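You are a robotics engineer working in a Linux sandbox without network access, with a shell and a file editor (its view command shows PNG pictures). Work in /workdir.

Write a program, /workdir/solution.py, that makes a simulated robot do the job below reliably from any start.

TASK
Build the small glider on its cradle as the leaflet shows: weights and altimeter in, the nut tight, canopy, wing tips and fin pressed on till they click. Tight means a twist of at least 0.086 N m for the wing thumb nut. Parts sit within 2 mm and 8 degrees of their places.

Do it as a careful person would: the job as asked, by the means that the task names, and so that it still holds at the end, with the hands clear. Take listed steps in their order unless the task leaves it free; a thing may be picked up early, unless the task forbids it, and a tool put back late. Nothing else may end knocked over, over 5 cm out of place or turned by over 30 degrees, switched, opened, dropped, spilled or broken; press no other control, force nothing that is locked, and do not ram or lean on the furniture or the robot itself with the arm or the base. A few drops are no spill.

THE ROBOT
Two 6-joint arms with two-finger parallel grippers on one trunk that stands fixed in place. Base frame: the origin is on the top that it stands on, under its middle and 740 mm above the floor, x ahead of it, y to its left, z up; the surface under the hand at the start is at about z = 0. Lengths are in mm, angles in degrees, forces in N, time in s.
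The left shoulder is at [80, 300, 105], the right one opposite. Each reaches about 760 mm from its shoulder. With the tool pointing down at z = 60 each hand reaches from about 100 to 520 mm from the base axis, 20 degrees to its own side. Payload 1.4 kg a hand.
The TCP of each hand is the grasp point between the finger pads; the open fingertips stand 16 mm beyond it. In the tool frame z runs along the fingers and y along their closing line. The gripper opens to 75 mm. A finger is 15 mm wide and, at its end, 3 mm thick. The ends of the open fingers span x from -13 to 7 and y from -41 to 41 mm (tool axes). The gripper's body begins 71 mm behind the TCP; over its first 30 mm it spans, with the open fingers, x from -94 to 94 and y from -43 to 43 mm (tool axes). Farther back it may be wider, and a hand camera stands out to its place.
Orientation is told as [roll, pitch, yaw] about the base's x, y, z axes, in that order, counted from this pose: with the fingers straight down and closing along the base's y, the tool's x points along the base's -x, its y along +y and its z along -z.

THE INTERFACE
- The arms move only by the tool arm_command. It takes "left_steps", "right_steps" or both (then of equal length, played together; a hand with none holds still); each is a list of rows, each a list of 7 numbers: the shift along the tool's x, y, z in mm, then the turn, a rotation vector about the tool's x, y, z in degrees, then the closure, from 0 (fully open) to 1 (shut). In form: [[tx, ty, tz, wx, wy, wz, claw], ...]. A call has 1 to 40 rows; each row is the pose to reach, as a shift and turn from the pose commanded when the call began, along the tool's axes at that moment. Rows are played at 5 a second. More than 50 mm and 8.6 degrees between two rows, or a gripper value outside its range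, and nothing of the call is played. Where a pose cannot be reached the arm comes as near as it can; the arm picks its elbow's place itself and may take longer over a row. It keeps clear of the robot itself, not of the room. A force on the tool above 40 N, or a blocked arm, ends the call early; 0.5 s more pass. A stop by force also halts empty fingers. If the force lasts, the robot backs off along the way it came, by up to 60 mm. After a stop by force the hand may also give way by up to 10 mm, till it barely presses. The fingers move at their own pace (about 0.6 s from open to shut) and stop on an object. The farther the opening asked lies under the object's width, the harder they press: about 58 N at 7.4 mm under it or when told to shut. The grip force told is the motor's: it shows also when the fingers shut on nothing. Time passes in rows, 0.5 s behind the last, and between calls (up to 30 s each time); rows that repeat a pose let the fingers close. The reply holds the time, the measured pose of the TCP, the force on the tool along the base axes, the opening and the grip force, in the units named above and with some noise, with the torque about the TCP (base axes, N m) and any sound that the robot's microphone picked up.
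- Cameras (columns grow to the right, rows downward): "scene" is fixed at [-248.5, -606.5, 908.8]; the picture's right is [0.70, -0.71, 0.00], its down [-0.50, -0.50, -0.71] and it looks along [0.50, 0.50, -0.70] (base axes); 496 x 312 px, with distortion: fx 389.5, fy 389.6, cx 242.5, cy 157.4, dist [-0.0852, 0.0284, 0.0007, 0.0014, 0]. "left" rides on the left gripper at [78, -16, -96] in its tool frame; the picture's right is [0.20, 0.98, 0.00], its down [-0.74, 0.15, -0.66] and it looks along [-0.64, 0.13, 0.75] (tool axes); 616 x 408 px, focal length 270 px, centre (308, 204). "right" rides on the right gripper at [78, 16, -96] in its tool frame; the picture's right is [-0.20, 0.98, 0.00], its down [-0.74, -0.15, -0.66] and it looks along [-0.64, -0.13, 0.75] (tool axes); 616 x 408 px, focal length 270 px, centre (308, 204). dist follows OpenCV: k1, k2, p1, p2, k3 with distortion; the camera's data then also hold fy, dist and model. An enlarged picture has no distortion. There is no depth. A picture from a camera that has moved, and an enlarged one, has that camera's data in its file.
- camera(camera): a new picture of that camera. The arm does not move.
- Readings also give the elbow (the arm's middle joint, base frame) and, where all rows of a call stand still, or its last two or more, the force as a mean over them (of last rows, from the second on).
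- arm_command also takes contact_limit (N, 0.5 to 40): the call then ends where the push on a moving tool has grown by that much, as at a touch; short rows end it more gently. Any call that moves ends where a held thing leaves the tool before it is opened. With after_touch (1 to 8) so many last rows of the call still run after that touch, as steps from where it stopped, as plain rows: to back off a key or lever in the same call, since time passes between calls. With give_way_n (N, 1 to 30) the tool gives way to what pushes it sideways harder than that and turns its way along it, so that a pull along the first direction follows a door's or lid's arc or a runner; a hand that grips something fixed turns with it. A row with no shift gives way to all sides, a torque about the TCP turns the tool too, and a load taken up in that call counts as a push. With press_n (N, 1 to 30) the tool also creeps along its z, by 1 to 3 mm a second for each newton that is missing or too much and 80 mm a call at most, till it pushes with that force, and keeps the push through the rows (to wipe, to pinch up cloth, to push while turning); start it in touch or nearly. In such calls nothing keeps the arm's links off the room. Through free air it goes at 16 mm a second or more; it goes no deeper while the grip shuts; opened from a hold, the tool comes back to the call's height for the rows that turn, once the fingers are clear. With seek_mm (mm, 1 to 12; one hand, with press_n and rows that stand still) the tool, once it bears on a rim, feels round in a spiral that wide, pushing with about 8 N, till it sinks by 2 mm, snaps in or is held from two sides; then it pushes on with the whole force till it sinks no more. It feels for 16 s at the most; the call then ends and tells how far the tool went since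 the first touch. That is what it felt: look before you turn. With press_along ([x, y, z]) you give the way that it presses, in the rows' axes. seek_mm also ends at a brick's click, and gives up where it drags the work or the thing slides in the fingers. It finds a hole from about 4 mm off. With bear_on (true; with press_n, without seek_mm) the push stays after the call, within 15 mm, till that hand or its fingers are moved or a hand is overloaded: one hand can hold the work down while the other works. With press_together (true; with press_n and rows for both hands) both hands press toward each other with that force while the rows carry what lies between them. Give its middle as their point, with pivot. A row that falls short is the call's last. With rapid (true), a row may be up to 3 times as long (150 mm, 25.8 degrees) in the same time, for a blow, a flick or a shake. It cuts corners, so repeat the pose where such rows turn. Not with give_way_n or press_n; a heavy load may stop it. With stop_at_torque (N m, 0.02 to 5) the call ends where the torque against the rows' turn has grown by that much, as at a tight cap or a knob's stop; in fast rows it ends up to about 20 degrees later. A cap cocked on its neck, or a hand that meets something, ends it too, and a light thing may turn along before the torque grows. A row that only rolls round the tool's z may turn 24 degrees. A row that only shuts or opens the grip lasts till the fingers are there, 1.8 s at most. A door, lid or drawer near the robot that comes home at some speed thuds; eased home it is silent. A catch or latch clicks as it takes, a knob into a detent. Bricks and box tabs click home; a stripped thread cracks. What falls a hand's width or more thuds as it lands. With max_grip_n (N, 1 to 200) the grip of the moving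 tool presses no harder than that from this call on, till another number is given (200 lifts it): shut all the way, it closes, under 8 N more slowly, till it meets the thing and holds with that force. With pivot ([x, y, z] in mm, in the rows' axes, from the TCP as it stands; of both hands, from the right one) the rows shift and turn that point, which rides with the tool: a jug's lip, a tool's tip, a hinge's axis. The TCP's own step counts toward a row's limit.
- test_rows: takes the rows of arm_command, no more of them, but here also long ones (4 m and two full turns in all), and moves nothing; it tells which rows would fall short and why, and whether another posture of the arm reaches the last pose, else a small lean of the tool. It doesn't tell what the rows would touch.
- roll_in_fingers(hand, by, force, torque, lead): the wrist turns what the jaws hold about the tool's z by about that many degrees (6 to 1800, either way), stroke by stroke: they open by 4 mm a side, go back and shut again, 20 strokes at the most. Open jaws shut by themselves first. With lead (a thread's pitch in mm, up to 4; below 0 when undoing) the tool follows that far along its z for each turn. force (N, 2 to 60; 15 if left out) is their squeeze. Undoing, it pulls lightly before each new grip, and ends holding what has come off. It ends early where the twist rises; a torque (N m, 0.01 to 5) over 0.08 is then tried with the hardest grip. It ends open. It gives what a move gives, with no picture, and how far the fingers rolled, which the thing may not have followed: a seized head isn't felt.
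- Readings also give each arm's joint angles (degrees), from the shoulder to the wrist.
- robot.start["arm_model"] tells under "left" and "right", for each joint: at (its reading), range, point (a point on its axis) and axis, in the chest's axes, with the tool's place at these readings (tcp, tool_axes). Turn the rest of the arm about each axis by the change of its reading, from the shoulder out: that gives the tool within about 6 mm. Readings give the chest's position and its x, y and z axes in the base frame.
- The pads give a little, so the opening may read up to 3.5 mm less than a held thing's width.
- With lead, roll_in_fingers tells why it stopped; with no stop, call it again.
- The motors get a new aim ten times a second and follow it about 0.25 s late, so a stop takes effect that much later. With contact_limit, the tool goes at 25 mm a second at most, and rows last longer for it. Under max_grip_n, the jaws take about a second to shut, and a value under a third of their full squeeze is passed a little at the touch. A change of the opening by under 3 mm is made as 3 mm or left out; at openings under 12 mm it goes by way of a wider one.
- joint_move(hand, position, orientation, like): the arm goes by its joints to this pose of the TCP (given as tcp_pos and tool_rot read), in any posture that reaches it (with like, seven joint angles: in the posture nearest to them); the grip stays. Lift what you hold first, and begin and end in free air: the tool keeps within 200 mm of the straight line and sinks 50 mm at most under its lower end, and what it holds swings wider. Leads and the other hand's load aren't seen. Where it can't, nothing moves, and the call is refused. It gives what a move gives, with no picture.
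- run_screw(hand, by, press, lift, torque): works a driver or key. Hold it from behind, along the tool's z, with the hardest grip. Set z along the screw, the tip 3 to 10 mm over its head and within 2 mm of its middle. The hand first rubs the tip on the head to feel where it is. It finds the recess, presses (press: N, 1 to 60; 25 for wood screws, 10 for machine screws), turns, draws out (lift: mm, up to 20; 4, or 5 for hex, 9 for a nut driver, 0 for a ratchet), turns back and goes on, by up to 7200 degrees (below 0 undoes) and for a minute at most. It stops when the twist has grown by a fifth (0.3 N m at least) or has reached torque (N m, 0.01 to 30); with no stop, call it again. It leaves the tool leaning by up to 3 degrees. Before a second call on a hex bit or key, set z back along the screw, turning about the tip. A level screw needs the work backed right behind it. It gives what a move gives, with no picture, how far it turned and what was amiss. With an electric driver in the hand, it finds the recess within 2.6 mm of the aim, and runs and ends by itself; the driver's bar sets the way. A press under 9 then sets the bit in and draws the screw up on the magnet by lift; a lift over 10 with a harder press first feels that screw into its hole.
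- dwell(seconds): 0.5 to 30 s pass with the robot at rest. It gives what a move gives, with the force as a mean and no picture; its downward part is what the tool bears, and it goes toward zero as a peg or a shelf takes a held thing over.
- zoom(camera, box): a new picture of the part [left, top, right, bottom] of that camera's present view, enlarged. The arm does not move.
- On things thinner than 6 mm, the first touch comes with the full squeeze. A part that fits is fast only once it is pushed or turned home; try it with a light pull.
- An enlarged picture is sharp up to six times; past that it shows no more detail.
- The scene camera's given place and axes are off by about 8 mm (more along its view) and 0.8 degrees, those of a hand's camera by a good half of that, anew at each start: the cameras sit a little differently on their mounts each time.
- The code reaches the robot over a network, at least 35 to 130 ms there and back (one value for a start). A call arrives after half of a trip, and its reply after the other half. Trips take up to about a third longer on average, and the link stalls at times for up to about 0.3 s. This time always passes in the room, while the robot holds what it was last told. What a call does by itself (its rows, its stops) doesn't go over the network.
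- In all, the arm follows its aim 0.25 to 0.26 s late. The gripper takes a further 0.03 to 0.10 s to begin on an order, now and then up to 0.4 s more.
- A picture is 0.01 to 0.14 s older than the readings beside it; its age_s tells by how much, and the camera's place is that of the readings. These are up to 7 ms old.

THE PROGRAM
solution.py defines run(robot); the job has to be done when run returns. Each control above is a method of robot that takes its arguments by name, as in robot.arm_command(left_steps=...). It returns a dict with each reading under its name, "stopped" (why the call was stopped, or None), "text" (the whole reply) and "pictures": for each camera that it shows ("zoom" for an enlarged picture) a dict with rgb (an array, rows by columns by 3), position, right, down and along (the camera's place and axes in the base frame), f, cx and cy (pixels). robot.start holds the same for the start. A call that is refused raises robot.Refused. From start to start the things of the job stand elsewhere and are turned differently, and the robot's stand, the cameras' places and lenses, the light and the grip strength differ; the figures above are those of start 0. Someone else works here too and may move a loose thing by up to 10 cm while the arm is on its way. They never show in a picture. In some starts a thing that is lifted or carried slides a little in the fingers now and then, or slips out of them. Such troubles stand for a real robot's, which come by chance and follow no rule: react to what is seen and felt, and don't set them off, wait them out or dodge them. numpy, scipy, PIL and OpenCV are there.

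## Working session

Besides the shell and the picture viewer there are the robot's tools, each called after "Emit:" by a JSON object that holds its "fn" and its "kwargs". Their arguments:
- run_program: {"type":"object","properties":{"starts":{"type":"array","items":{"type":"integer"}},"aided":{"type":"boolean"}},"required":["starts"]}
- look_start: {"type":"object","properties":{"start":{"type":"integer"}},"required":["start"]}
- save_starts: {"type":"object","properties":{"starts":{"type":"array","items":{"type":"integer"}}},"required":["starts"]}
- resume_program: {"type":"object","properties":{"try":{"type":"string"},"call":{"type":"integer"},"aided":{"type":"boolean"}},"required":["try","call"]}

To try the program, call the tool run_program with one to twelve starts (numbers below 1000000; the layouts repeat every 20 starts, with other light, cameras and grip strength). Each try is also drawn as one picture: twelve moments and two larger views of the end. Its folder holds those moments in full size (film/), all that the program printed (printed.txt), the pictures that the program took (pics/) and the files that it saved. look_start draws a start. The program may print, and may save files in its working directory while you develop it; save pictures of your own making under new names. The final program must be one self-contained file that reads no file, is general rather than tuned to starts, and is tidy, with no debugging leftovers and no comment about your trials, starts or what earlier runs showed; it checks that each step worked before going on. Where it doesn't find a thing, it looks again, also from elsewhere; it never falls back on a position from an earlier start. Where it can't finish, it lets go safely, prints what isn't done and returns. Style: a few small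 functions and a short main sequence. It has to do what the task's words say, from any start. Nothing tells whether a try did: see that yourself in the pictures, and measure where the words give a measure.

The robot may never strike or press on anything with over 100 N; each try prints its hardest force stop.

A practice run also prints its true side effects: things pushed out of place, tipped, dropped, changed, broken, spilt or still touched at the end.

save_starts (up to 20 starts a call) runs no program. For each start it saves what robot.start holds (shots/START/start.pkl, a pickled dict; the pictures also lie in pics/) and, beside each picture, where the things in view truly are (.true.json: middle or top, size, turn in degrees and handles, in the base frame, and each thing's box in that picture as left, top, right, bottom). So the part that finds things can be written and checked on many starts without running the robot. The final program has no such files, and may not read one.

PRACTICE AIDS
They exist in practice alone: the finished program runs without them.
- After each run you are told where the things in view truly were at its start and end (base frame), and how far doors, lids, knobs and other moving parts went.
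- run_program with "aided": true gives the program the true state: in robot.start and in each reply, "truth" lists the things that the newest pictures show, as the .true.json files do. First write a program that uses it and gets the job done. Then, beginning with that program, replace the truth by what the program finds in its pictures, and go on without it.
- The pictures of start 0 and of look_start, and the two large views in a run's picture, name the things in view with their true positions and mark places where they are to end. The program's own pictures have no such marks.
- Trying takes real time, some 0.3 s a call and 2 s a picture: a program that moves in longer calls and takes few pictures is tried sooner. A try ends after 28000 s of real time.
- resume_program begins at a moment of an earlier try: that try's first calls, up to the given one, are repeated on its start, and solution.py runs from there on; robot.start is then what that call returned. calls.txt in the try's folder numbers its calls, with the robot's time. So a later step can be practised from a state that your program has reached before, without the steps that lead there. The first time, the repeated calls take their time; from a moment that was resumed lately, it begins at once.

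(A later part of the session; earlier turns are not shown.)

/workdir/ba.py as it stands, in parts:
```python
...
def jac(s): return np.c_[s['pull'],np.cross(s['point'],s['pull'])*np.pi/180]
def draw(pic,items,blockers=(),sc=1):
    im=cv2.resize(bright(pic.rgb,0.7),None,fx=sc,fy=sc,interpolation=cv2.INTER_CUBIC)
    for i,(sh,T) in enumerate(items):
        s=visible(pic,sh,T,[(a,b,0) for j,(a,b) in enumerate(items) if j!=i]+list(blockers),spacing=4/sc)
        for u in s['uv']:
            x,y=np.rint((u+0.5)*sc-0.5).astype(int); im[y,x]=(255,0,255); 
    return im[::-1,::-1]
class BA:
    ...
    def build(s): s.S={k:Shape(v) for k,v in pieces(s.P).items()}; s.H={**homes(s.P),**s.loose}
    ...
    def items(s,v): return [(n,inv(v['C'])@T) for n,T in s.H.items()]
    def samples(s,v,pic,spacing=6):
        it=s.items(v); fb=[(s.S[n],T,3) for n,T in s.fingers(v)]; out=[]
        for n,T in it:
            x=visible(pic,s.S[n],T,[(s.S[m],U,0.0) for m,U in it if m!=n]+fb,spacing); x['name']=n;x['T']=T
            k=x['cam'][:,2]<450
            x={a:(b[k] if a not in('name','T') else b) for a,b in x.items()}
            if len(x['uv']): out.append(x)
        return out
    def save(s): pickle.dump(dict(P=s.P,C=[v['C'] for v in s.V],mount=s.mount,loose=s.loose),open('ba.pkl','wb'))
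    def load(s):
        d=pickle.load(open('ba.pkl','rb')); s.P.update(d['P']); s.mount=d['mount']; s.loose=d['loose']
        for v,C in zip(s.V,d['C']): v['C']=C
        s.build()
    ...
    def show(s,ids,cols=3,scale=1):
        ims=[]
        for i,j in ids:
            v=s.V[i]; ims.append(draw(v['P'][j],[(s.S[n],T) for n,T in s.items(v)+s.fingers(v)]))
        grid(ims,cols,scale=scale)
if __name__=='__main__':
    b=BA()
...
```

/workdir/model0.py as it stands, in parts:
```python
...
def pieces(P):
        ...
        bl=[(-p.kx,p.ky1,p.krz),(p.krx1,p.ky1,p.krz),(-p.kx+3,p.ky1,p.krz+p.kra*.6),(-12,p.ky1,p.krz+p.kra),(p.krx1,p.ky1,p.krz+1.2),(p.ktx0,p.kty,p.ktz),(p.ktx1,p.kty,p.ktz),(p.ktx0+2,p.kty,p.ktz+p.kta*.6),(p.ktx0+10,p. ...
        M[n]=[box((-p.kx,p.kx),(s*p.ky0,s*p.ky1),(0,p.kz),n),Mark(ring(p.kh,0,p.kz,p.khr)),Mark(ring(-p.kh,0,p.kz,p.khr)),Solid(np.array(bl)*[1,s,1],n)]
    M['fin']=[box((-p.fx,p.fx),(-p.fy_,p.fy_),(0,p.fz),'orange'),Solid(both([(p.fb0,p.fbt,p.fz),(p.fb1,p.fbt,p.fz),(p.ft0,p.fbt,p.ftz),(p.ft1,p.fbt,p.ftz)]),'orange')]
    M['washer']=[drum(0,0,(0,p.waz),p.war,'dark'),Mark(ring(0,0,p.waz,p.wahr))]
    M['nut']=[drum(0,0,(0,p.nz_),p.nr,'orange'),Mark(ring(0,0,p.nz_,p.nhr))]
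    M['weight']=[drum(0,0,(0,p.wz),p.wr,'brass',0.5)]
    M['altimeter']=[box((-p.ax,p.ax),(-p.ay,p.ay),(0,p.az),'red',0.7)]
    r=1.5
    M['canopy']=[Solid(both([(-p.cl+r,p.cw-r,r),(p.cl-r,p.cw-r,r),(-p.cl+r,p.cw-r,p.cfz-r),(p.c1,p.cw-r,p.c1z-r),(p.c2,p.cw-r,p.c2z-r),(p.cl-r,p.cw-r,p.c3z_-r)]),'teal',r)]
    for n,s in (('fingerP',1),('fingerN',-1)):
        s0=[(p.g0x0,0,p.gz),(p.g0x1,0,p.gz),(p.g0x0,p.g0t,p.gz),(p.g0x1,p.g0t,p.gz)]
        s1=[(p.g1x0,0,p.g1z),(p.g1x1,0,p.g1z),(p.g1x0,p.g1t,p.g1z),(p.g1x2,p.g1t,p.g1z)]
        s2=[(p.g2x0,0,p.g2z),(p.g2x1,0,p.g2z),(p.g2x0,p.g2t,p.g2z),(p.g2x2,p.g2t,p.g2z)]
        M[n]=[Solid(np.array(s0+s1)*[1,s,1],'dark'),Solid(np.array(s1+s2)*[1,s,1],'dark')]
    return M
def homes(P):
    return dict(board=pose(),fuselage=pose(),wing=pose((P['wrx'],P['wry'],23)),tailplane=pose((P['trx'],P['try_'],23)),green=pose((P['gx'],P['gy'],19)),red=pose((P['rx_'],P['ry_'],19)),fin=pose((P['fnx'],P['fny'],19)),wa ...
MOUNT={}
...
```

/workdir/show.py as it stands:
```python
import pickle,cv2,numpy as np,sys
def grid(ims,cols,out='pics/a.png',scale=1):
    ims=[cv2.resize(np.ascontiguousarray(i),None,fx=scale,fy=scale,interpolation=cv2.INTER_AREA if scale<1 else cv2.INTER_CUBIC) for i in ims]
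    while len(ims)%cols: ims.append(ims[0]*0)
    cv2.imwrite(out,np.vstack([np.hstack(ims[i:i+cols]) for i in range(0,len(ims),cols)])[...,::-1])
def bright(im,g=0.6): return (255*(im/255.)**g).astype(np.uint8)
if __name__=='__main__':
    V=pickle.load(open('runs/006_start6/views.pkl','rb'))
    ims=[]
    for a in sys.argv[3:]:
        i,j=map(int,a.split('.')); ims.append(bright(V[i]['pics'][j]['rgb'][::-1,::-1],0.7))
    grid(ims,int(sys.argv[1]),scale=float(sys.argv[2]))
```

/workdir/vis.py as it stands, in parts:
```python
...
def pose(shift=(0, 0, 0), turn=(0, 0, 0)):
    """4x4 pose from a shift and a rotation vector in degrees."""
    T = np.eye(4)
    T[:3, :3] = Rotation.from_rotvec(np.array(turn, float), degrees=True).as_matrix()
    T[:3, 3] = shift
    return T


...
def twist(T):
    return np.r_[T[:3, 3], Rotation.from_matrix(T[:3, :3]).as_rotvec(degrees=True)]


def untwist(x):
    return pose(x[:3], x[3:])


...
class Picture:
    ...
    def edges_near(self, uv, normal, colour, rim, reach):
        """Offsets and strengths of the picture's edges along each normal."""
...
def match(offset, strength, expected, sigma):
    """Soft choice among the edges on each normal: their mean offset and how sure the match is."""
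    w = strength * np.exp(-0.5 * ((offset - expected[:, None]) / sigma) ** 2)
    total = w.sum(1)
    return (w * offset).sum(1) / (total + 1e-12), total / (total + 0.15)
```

View /workdir/pics/a.png

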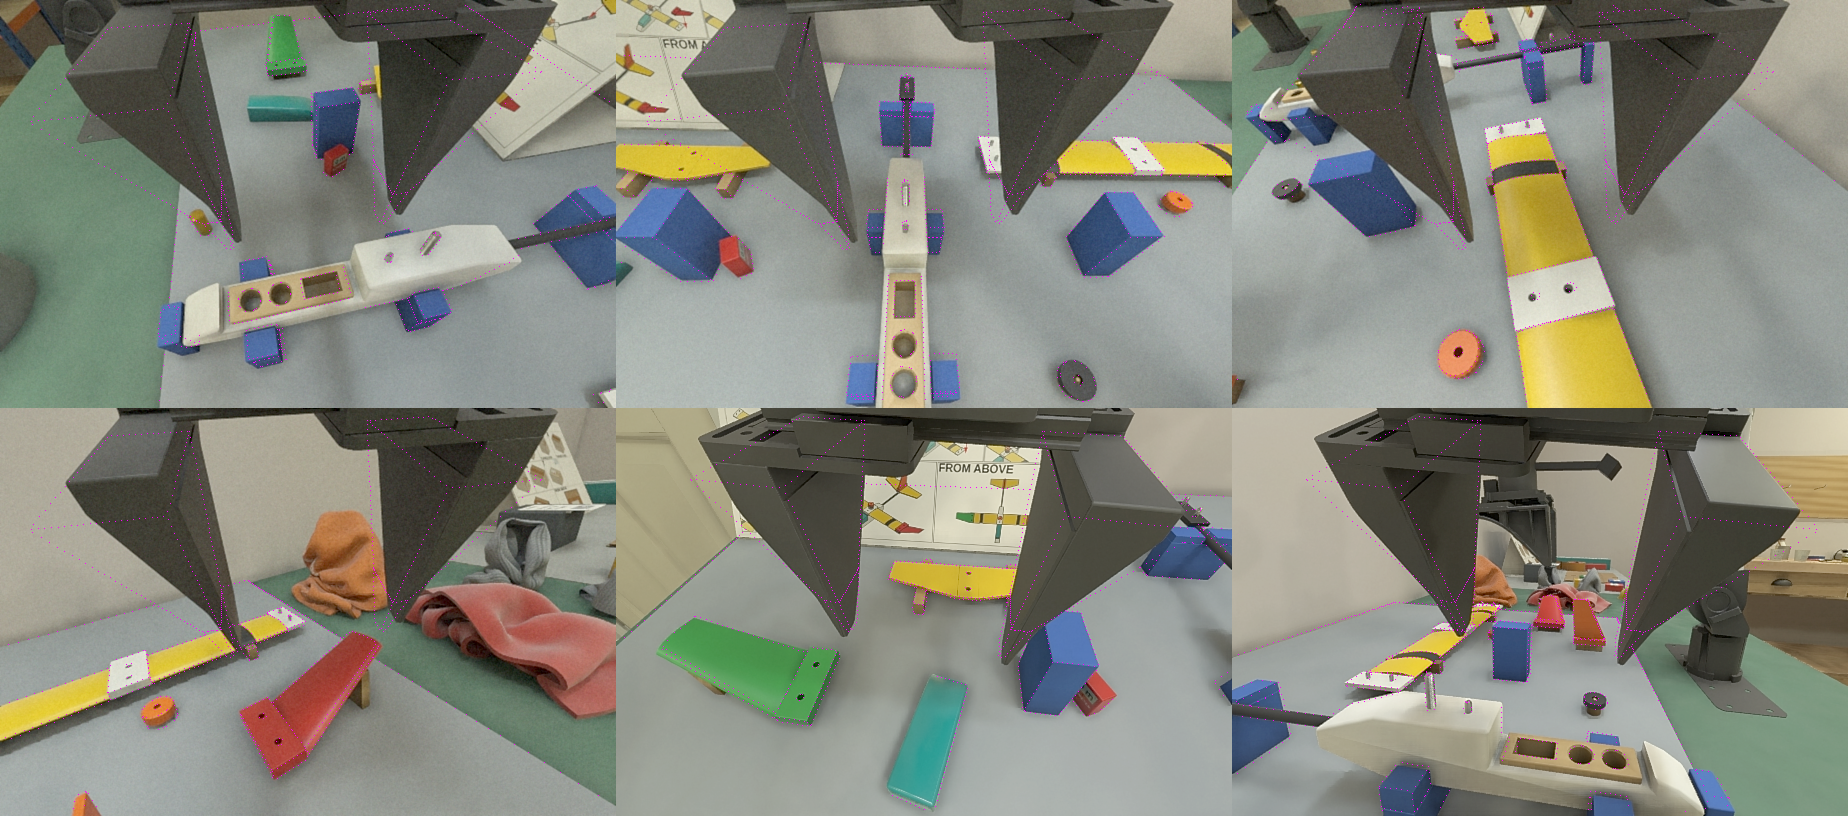

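```bash
cd /workdir; cat > ba2.py <<'E'
from ba import *
def step(b,names,sig_mm,reach_mm,verbose=False):
    base={k:np.vstack([p.points for p in v]) for k,v in pieces(b.P).items()}; H0=homes(b.P)
    dV={k:{} for k in base}
    for j,n in enumerate(names):
        P=dict(b.P); P[n]+=0.01; M=pieces(P); H=homes(P)
        for k in base:
            d=(np.vstack([p.points for p in M[k]])-base[k])/0.01
            if k in H: d=d+(H[k][:3,3]-H0[k][:3,3])/0.01
            if abs(d).max()>1e-6: dV[k][j]=d
    L=list(b.loose); nP=len(names); n=nP+3*len(L)+6*len(b.V)
    import scipy.sparse as sp
    blocks=[]
    for i,v in enumerate(b.V):
        for pic in v['P']:
            for x in b.samples(v,pic,7):
                sh=b.S[x['name']]; J=np.zeros((len(x['uv']),n),'f4')
                pc=x['pull']@x['T'][:3,:3].T; c0=nP+3*len(L)+6*i
                J[:,c0:c0+6]=np.c_[pc,np.cross(x['cam'],pc)*np.pi/180]
                for j,d in dV[x['name']].items():
                    J[:,j]=(x['pull']*((1-x['t'])[:,None]*d[sh.ia[x['edge']]]+x['t'][:,None]*d[sh.ib[x['edge']]])).sum(1)
                if x['name'] in L: k=nP+3*L.index(x['name']); J[:,k:k+3]=jac(x)[:,[0,1,5]]
                ppm=pic.f/x['cam'][:,2]
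                o,st=pic.edges_near(x['uv'],x['normal'],x['colour'],x['rim'],int(min(25,reach_mm*ppm.max()))+1)
                blocks.append((sp.csr_matrix(J),o,st,np.maximum(sig_mm*ppm,0.8),x['name']))
    d=np.zeros(n); prior=np.r_[np.full(nP,1.),np.full(3*len(L),1.),np.full(6*len(b.V),0.1)]
    JJ=sp.vstack([x[0] for x in blocks]).astype(float); sg=np.concatenate([x[3] for x in blocks])
    for it in range(6):
        e=JJ@d; R=[];W=[];k=0
        for J,o,st,s_,_ in blocks:
            r,w=match(o,st,e[k:k+len(o)],s_[:,None]); k+=len(o); R.append(r);W.append(w)
        r=np.concatenate(R); w=np.concatenate(W)/sg**2
        A=(JJ.T@JJ.multiply(w[:,None])).toarray(); d=np.linalg.solve(A+np.diag(prior),JJ.T@(w*r))
    print('rms px',np.sqrt((np.concatenate(W)*(r-JJ@d)**2).sum()/np.concatenate(W).sum()),np.concatenate(W).mean(),len(r))
    for j,nm in enumerate(names): b.P[nm]+=d[j]
    for k,nm in enumerate(L): x=d[nP+3*k:nP+3*k+3]; b.loose[nm]=b.loose[nm]@pose((x[0],x[1],0),(0,0,x[2]))
    for i,v in enumerate(b.V): v['C']=v['C']@inv(untwist(d[nP+3*len(L)+6*i:][:6]))
    b.build()
FIX='wey1 tty wrx wry trx try_ pz tx1 bayz cz c3z nx nz ntz1 ntz0 nty'.split()
if __name__=='__main__':
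    b=BA(); b.load()
    names=[n for n in b.P if n not in FIX and not (n[0]=='g' and n not in('gx','gy'))]
    for sg in (1.5,1.0,0.7,0.5,0.35,0.25,0.2): step(b,names,sg,max(1.5,3*sg))
    b.save(); print({k:round(float(v),2) for k,v in b.P.items() if k in names})
    b.show([(0,1),(1,1),(17,1),(4,2),(6,1),(10,1),(8,2),(13,1),(14,1),(19,1),(27,1),(26,1)],scale=1)
E
time python3 ba2.py
```

```text
rms px 1.4779233551393662 0.8372799332515393 31851
rms px 1.1251800427114023 0.8226585927361969 30637
rms px 0.9312290962252051 0.8012459081687142 31366
rms px 0.7892294547780645 0.784335191705895 31477
rms px 0.6652557329759667 0.7656830540961939 31380
rms px 0.5778179147779587 0.750671211472117 31426
rms px 0.5474561122368021 0.7419382847006414 31389
{'c1x0': -144.28, 'c1x1': -126.18, 'c2x0': -38.95, 'c2x1': -20.87, 'c3x0': 109.32, 'c3x1': 127.46, 'cy': 29.83, 'cz1': 46.95, 'cyi': 15.56, 'c3z1': 57.95, 'c3yi': 5.04, 'nsx0': -193.19, 'nsx1': -181.13, 'nsy': 11.85, 'nsz': 45.65, 'tsx0': 181.23, 'tsx1': 192.27, 'tsy': 7.7, 'tsz': 55.68, 'px0': -59.99, 'px1': -20.37, 'py0': 152.05, 'py1': 175.66, 'wrl': 34.95, 'wrd': 109.96, 'wrw': 4.98, 'trl': 34.99, 'trd': 45.03, 'trw': 4.97, 'trx0': -149.68, 'trx1': -76.62, 'try0': 10.56, 'trz': 55.94, 'b1': -137.12, 'b2': -119.2, 'br': 6.34, 'pk0': -105.38, 'pk1': -82.82, 'pky': 6.21, 'pyx0': -71.97, 'pyx1': -9.03, 'pyz': 74.18, 'rx': 29.55, 'rz1': 61.54, 'rz0': 48.57, 'ry': 14.0, 'botx': -6.92, 'fy': 14.0, 'studx': -34.82, 'studz': 93.65, 'studr': 0.99, 'pinx': -56.03, 'pinz': 81.28, 'pinr': 2.01, 'boomz': 54.52, 'boomr': 3.34, 'tx0': 131.49, 'ty': 9.01, 'tz0': 57.06, 'tz1': 60.67, 'tp1': 143.41, 'tp2': 167.39, 'tpz': 71.21, 'tpr': 2.05, 'wc': 29.06, 'wcy': 16.1, 'wcz': 6.94, 'wh1': -16.08, 'wh2': 5.92, 'wh1r': 2.37, 'wh2r': 2.85, 'wey': 155.87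, 'wez': 3.88, 'wpx': 13.02, 'wpy': 168.16, 'wpz': 10.96, 'wpr': 1.97, 'wst0': 100.21, 'wst1': 118.01, 'wa1': 7.02, 'wa0': 1.61, 'wat': -4.42, 'tc': 24.05, 'tcy': 9.69, 'ttx': -3.94, 'th': 12.02, 'thr': 2.33, 'tt': 2.35, 'kx': 27.98, 'ky0': -11.56, 'ky1': 11.35, 'kz': 8.45, 'kh': 13.02, 'khr': 2.34, 'kty': 94.8, 'ktx0': -8.16, 'ktx1': 25.3, 'ktz': 34.17, 'krz': 1.69, 'krx1': 27.34, 'kta': 4.71, 'kra': 8.02, 'fx': 23.95, 'fy_': 6.49, 'fz': 8.78, 'fb0': -23.84, 'fb1': 23.68, 'ft0': 6.09, 'ft1': 28.72, 'ftz': 67.45, 'fbt': 1.43, 'war': 11.05, 'waz': 5.01, 'wahr': 1.42, 'nr': 12.12, 'nz_': 11.6, 'nhr': 2.14, 'wr': 5.76, 'wz': 24.7, 'ax': 11.08, 'ay': 5.69, 'az': 26.04, 'cl': 40.11, 'cw': 12.87, 'cfz': 10.09, 'c1': -31.14, 'c1z': 11.75, 'c2': 6.7, 'c2z': 18.37, 'c3z_': 16.44, 'ctw': 12.0, 'gx': -65.25, 'gy': 330.18, 'rx_': -65.31, 'ry_': -345.21, 'fnx': -135.26, 'fny': -269.88, 'wax': -135.17, 'way': -110.06}
real	0m18.260s
user	0m17.413s
sys	0m1.140s
```

View /workdir/pics/a.png

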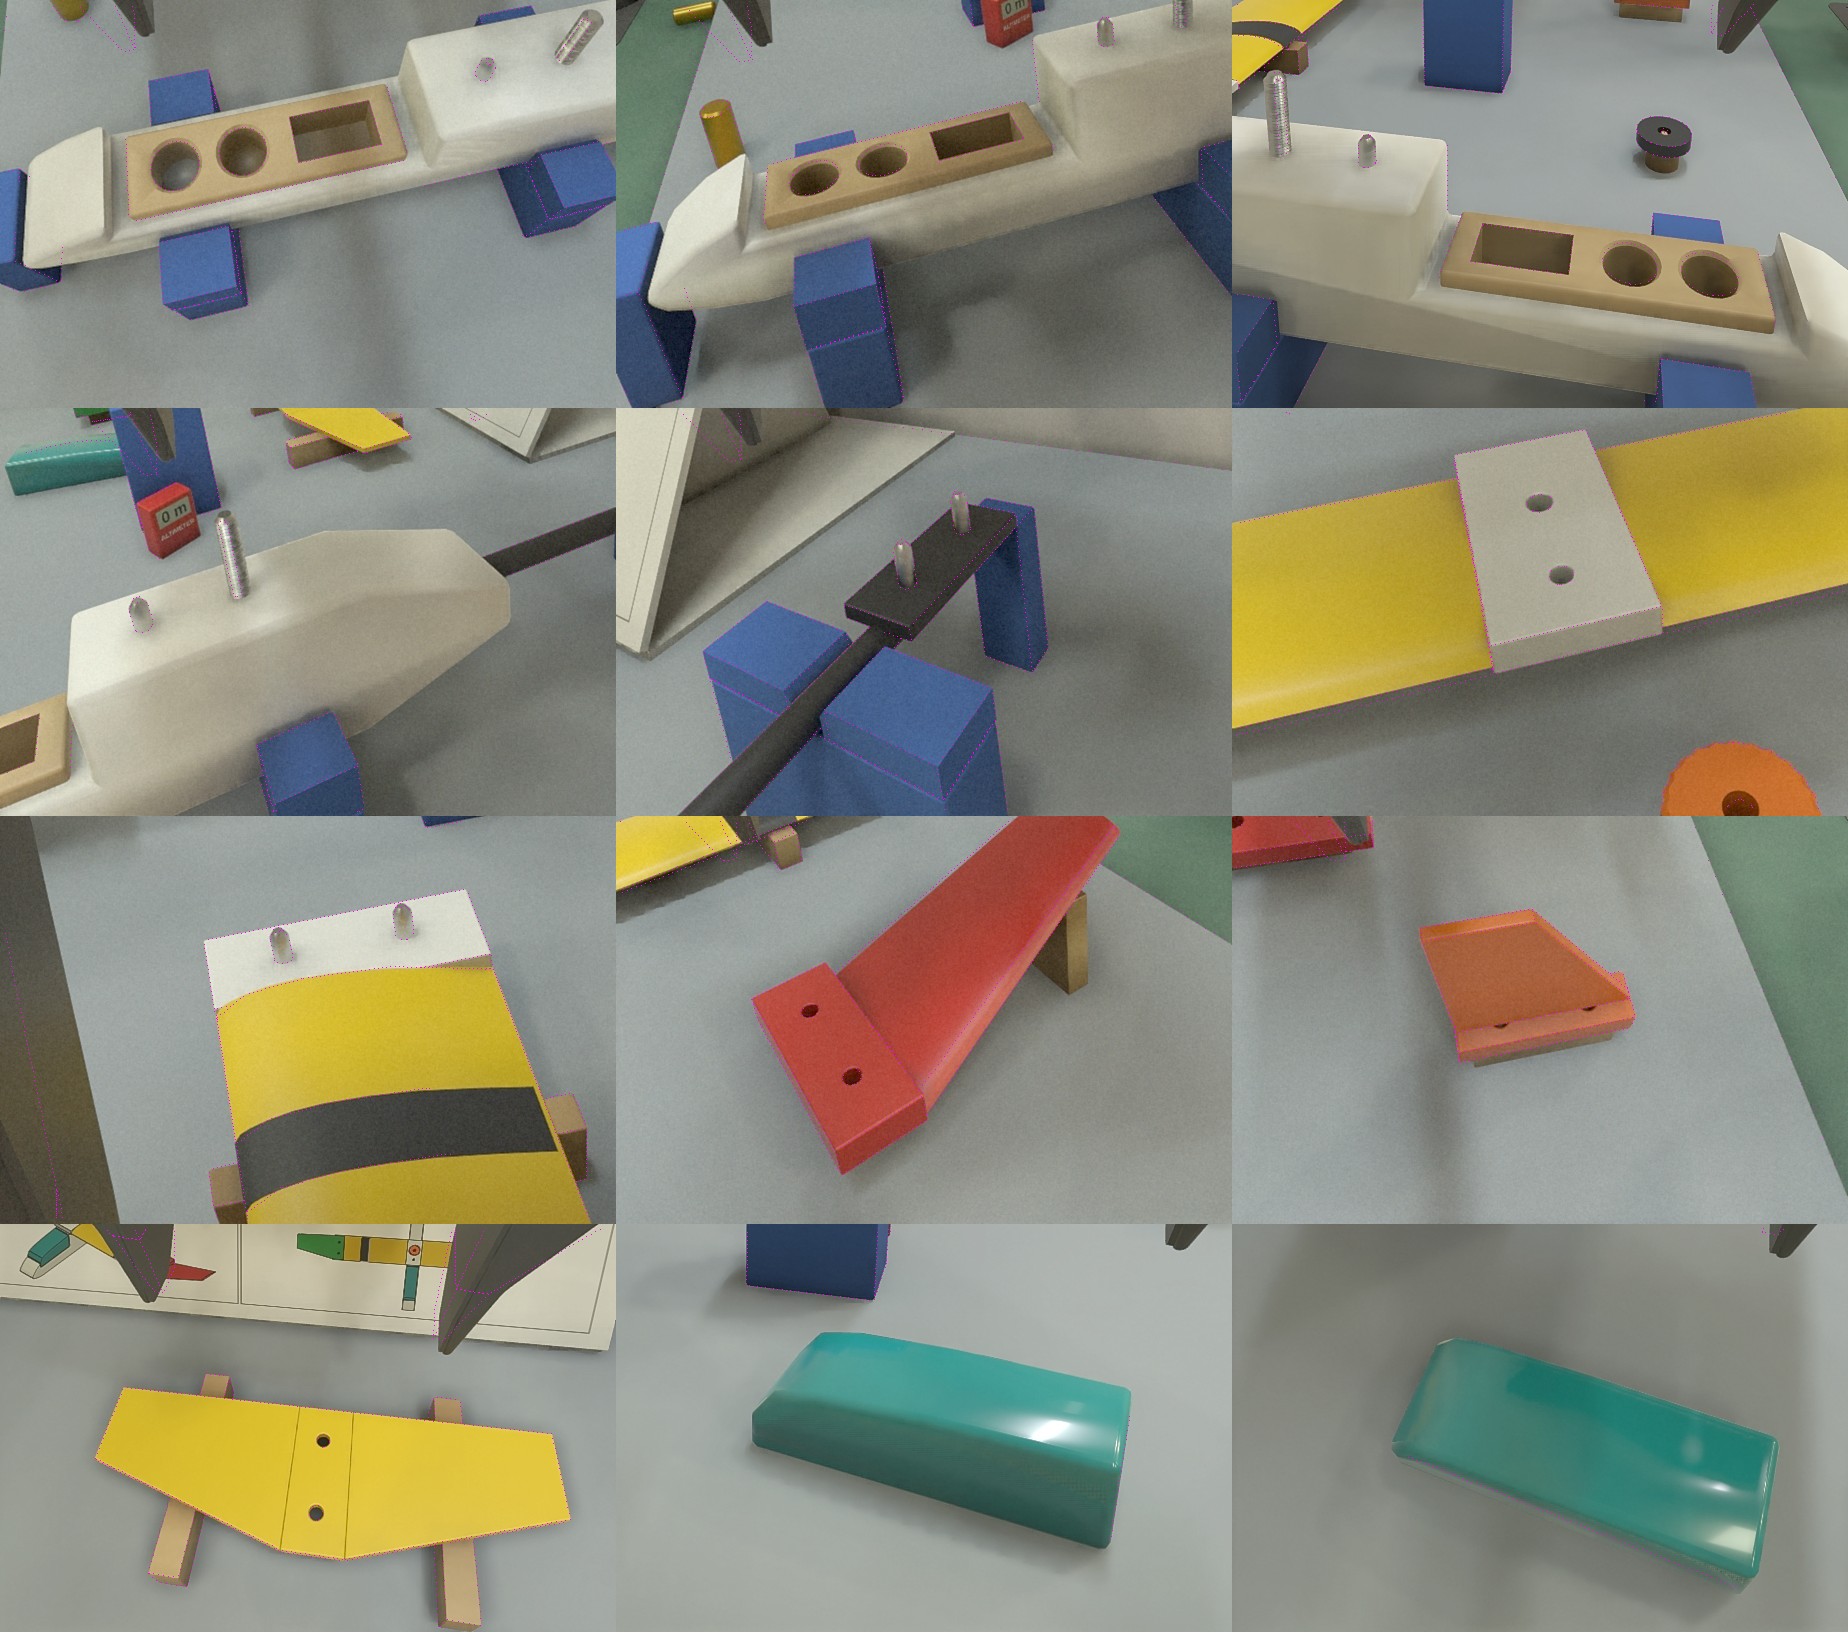

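```bash
cd /workdir; cat > t.py <<'E'
from ba2 import *
b=BA(); b.load()
b.P.update(studx=-34,studz=95,studr=2.5,wahr=2.9,wat=0.8,wa0=1.6,cl=40.5,cw=14,cfz=9,c1=-25,c1z=19,c2=0,c2z=22,c3z_=22,wz=26,wr=6,nz_=12.5,ay=6)
b.loose['weight']=pose([185,36,9]-b.F); b.loose['canopy']=pose([278,188,9]-b.F,(0,0,168)); b.build()
names=[n for n in b.P if n not in FIX+['studr','wat'] and not (n[0]=='g' and n not in('gx','gy'))]
for sg in (0.6,0.5,0.4,0.35,0.25,0.2,0.15): step(b,names,sg,max(1.5,3*sg))
b.save(); print({k:round(float(v),2) for k,v in b.P.items() if k in names})
for k,T in b.loose.items(): print(k,(T[:3,3]+b.F).round(1),twist(T)[5])
b.show([(27,1),(28,1),(25,1),(10,4),(16,3),(4,2)],scale=1)
E
python3 t.py | tail -6
```

```text
rms px 0.5199441606206394 0.734043041499796 31795
{'c1x0': -144.29, 'c1x1': -126.17, 'c2x0': -38.94, 'c2x1': -20.86, 'c3x0': 109.43, 'c3x1': 127.59, 'cy': 29.83, 'cz1': 46.97, 'cyi': 15.58, 'c3z1': 58.02, 'c3yi': 5.06, 'nsx0': -193.19, 'nsx1': -181.14, 'nsy': 11.87, 'nsz': 45.61, 'tsx0': 181.38, 'tsx1': 192.29, 'tsy': 7.73, 'tsz': 55.78, 'px0': -59.94, 'px1': -20.28, 'py0': 152.14, 'py1': 175.64, 'wrl': 34.9, 'wrd': 110.04, 'wrw': 4.97, 'trl': 34.94, 'trd': 45.04, 'trw': 4.96, 'trx0': -149.64, 'trx1': -76.67, 'try0': 10.58, 'trz': 56.05, 'b1': -136.72, 'b2': -119.64, 'br': 6.74, 'pk0': -105.42, 'pk1': -82.84, 'pky': 6.23, 'pyx0': -71.99, 'pyx1': -9.18, 'pyz': 74.3, 'rx': 29.57, 'rz1': 61.61, 'rz0': 47.98, 'ry': 13.96, 'botx': -10.86, 'fy': 14.01, 'studx': -34.04, 'studz': 95.46, 'pinx': -56.05, 'pinz': 81.26, 'pinr': 2.03, 'boomz': 54.59, 'boomr': 3.35, 'tx0': 131.57, 'ty': 9.01, 'tz0': 57.14, 'tz1': 60.72, 'tp1': 143.52, 'tp2': 167.49, 'tpz': 71.3, 'tpr': 2.07, 'wc': 28.96, 'wcy': 16.08, 'wcz': 7.37, 'wh1': -16.04, 'wh2': 5.94, 'wh1r': 2.38, 'wh2r':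 2.87, 'wey': 155.73, 'wez': 4.23, 'wpx': 13.04, 'wpy': 168.11, 'wpz': 11.3, 'wpr': 1.98, 'wst0': 100.04, 'wst1': 117.79, 'wa1': 7.45, 'wa0': 1.89, 'tc': 24.04, 'tcy': 9.62, 'ttx': -3.91, 'th': 12.0, 'thr': 2.33, 'tt': 2.38, 'kx': 27.99, 'ky0': -11.57, 'ky1': 11.35, 'kz': 8.48, 'kh': 13.02, 'khr': 2.34, 'kty': 94.92, 'ktx0': -8.12, 'ktx1': 25.34, 'ktz': 34.15, 'krz': 1.73, 'krx1': 27.34, 'kta': 4.56, 'kra': 8.1, 'fx': 23.98, 'fy_': 6.49, 'fz': 8.8, 'fb0': -23.87, 'fb1': 23.68, 'ft0': 6.08, 'ft1': 28.72, 'ftz': 67.69, 'fbt': 1.43, 'war': 11.05, 'waz': 5.09, 'wahr': 2.8, 'nr': 12.12, 'nz_': 11.83, 'nhr': 2.1, 'wr': 5.75, 'wz': 24.9, 'ax': 11.09, 'ay': 5.7, 'az': 26.01, 'cl': 40.23, 'cw': 12.93, 'cfz': 9.97, 'c1': -25.42, 'c1z': 18.36, 'c2': 0.1, 'c2z': 19.49, 'c3z_': 21.72, 'ctw': 12.0, 'gx': -65.21, 'gy': 330.16, 'rx_': -65.08, 'ry_': -345.25, 'fnx': -135.16, 'fny': -269.92, 'wax': -135.16, 'way': -110.05}
nut [ 380. -332.    9.] -1.7337617672430987
altimeter [317.1  83.    9. ] -153.68357240125198
canopy [277.5 187.3   9. ] 168.31202428250316
weight [184.5  36.2   9. ] 0.08811645837851342
```

View /workdir/pics/a.png

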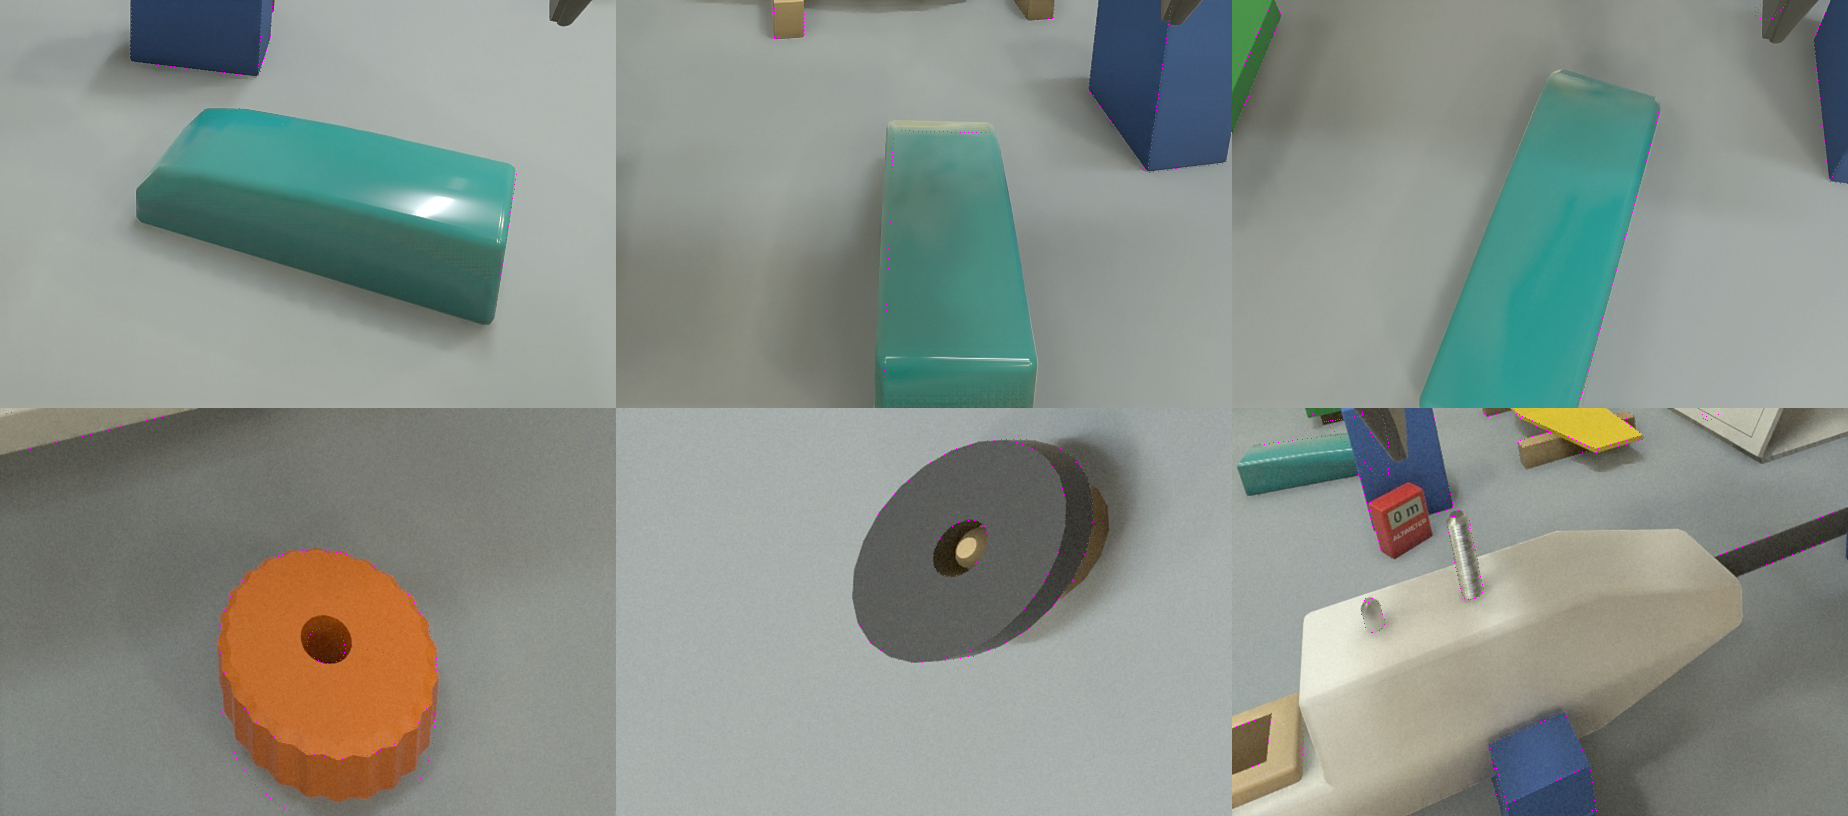

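```bash
cd /workdir; python3 - <<'E'
s=open('model0.py').read()
s=s.replace("cl=40.5,cw=14,","wz0=23,tz_0=23,kz0=19,fz0=19,waz0=19,cr=1.5,c15=-12,c15z=20.5,cl=40.5,cw=14,")
s=s.replace("pose((P['wrx'],P['wry'],23))","pose((P['wrx'],P['wry'],P['wz0']))").replace("pose((P['trx'],P['try_'],23))","pose((P['trx'],P['try_'],P['tz_0']))").replace("P['gy'],19)","P['gy'],P['kz0'])").replace("P['ry_'],19)","P['ry_'],P['kz0'])").replace("P['fny'],19)","P['fny'],P['fz0'])").replace("P['way'],19)","P['way'],P['waz0'])")
s=s.replace("    r=1.5\n    M['canopy']","    r=p.cr\n    M['canopy']")
open('model0.py','w').write(s)
E
cat > t.py <<'E'
from ba2 import *
b=BA(); b.load()
b.P.update(cl=40.5,cw=14,cfz=11,c1=-24,c1z=20,c2=0,c2z=22,c3z_=22,wz=26,wr=6,nz_=13,nhr=2.75,ay=6,b1=-137.1,b2=-119.2,br=6.35)
b.loose['weight']=pose([185,36,9]-b.F); b.loose['canopy']=pose([278,188,9]-b.F,(0,0,168)); b.build()
names=[n for n in b.P if n not in FIX+['studr','wat','cl','cw','cr','c3z_','wz','wr','nhr','b1','b2','br'] and not (n[0]=='g' and n not in('gx','gy'))]
for sg in (1,1,.8,0.6,0.5,0.4,0.35,0.25,0.2,0.15): step(b,names,sg,max(1.5,3*sg))
b.save(); print({k:round(float(v),2) for k,v in b.P.items() if k in names})
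for k,T in b.loose.items(): print(k,(T[:3,3]+b.F).round(1),twist(T)[5])
b.show([(27,1),(28,1),(25,1),(10,4),(26,1),(0,1)],scale=0.8)
E
python3 t.py | tail -6
```

```text
rms px 0.520652072875139 0.7308199986604887 31901
{'c1x0': -144.28, 'c1x1': -126.15, 'c2x0': -38.88, 'c2x1': -20.78, 'c3x0': 109.53, 'c3x1': 127.67, 'cy': 29.84, 'cz1': 46.97, 'cyi': 15.57, 'c3z1': 58.02, 'c3yi': 5.06, 'nsx0': -193.19, 'nsx1': -181.12, 'nsy': 11.86, 'nsz': 45.64, 'tsx0': 181.43, 'tsx1': 192.44, 'tsy': 7.7, 'tsz': 55.74, 'px0': -59.86, 'px1': -20.26, 'py0': 152.11, 'py1': 175.67, 'wrl': 34.9, 'wrd': 110.05, 'wrw': 4.98, 'trl': 34.97, 'trd': 45.07, 'trw': 4.97, 'trx0': -149.66, 'trx1': -76.6, 'try0': 10.56, 'trz': 55.98, 'pk0': -105.37, 'pk1': -82.78, 'pky': 6.21, 'pyx0': -71.94, 'pyx1': -9.11, 'pyz': 74.31, 'rx': 29.66, 'rz1': 61.62, 'rz0': 47.86, 'ry': 13.99, 'botx': -12.13, 'fy': 14.01, 'studx': -33.99, 'studz': 95.24, 'pinx': -56.0, 'pinz': 81.35, 'pinr': 2.02, 'boomz': 54.59, 'boomr': 3.35, 'tx0': 131.65, 'ty': 9.01, 'tz0': 57.14, 'tz1': 60.73, 'tp1': 143.67, 'tp2': 167.55, 'tpz': 71.19, 'tpr': 2.05, 'wc': 28.96, 'wcy': 16.08, 'wcz': 7.35, 'wh1': -16.04, 'wh2': 5.94, 'wh1r': 2.38, 'wh2r': 2.87, 'wey': 155.75, 'wez': 4.23, 'wpx': 13.01, 'wpy': 168.11, 'wpz': 11.45, 'wpr': 1.99, 'wst0': 100.04, 'wst1': 117.79, 'wa1': 7.45, 'wa0': 1.89, 'tc': 24.07, 'tcy': 9.88, 'ttx': -4.1, 'th': 12.06, 'thr': 2.3, 'tt': 0.03, 'kx': 27.98, 'ky0': -11.52, 'ky1': 11.35, 'kz': 8.45, 'kh': 13.01, 'khr': 2.33, 'kty': 94.88, 'ktx0': -8.13, 'ktx1': 25.37, 'ktz': 33.97, 'krz': 1.74, 'krx1': 27.32, 'kta': 4.79, 'kra': 7.82, 'fx': 23.98, 'fy_': 6.48, 'fz': 8.83, 'fb0': -23.87, 'fb1': 23.68, 'ft0': 6.08, 'ft1': 28.75, 'ftz': 67.71, 'fbt': 1.43, 'war': 11.05, 'waz': 5.08, 'wahr': 1.4, 'nr': 12.12, 'nz_': 11.87, 'ax':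 11.13, 'ay': 5.67, 'az': 26.02, 'wz0': 23.0, 'tz_0': 25.54, 'kz0': 19.13, 'fz0': 19.0, 'waz0': 19.05, 'c15': -12.0, 'c15z': 20.5, 'cfz': 9.72, 'c1': -23.98, 'c1z': 17.79, 'c2': -2.46, 'c2z': 23.66, 'ctw': 12.0, 'gx': -65.08, 'gy': 330.2, 'rx_': -65.11, 'ry_': -345.17, 'fnx': -135.14, 'fny': -269.9, 'wax': -135.11, 'way': -110.01}
nut [ 380. -332.    9.] -1.5337322483663018
altimeter [317.2  82.9   9. ] -153.8893643072454
canopy [277.6 186.2   9. ] 168.46593974408867
weight [184.6  36.3   9. ] -2.6619508290462077
```

View /workdir/pics/a.png

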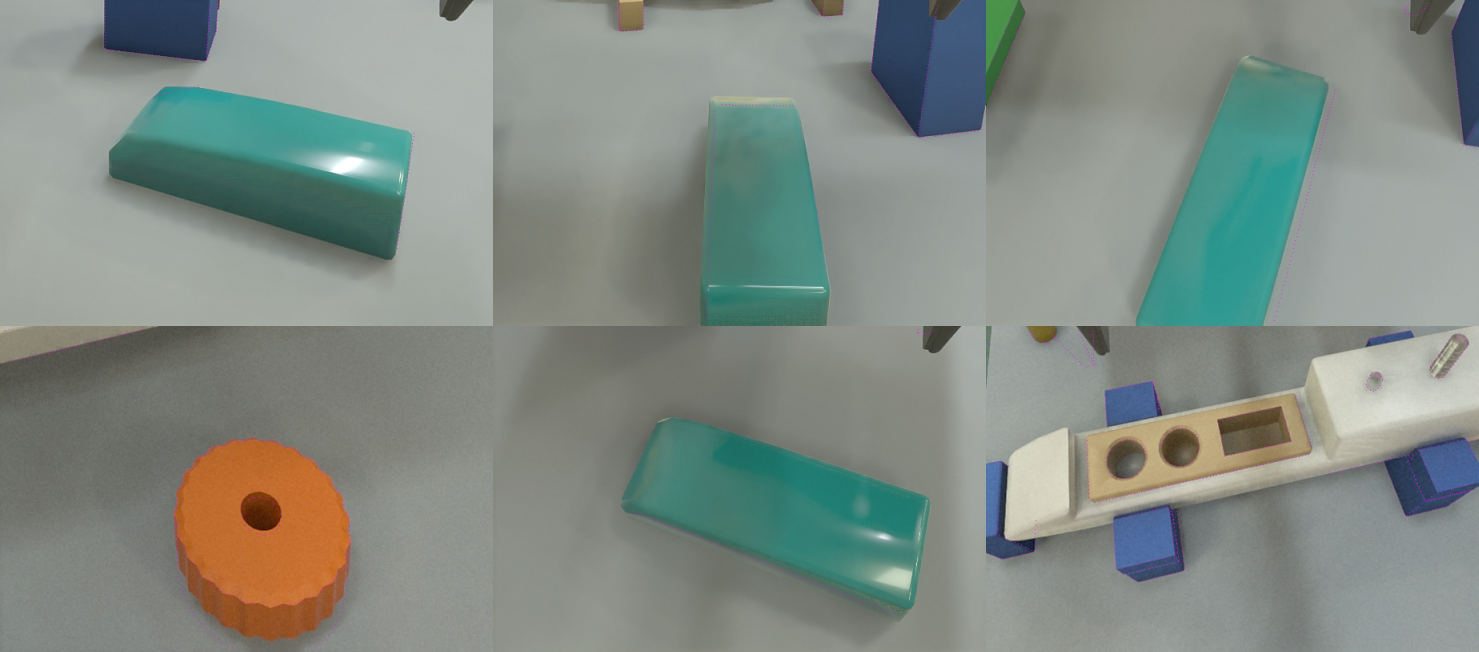

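```bash
cd /workdir; cat > t.py <<'E'
from ba2 import *
b=BA(); b.load()
b.P.update(cl=40.5,cw=14,cfz=11,c1=-24,c1z=20,c2=0,c2z=22,c3z_=22,tt=2.6,tz_0=23,wahr=2.85)
b.loose['canopy']=pose([278,188,9]-b.F,(0,0,168)); b.build()
can=b.H.pop('canopy'); b.loose.pop('canopy')
names=[]
for sg in (0.6,0.4,0.25,0.2): step(b,names,sg,max(1.5,3*sg))
b.loose['canopy']=can; b.build(); b.save()
ims=[]
for i,j in ((27,1),(28,1),(26,1),(25,1)):
    v=b.V[i]; pic=v['P'][j]
    lab=cv2.cvtColor(cv2.GaussianBlur(pic.rgb,(0,0),0.8),cv2.COLOR_RGB2LAB).astype('f4')
    g=np.sqrt(sum(cv2.Sobel(pic.log[...,c],cv2.CV_32F,1,0)**2+cv2.Sobel(pic.log[...,c],cv2.CV_32F,0,1)**2 for c in range(3)))
    pic.rgb=np.repeat(np.clip(g*400,0,255).astype('u1')[...,None],3,2)
    ims.append(draw(pic,[(b.S['canopy'],inv(v['C'])@can)],sc=2)[100:700,160:1100])
grid(ims,2,scale=0.85)
E
python3 t.py | tail -1
```

```text
rms px 0.55290535205836 0.7402605933878138 31536
```

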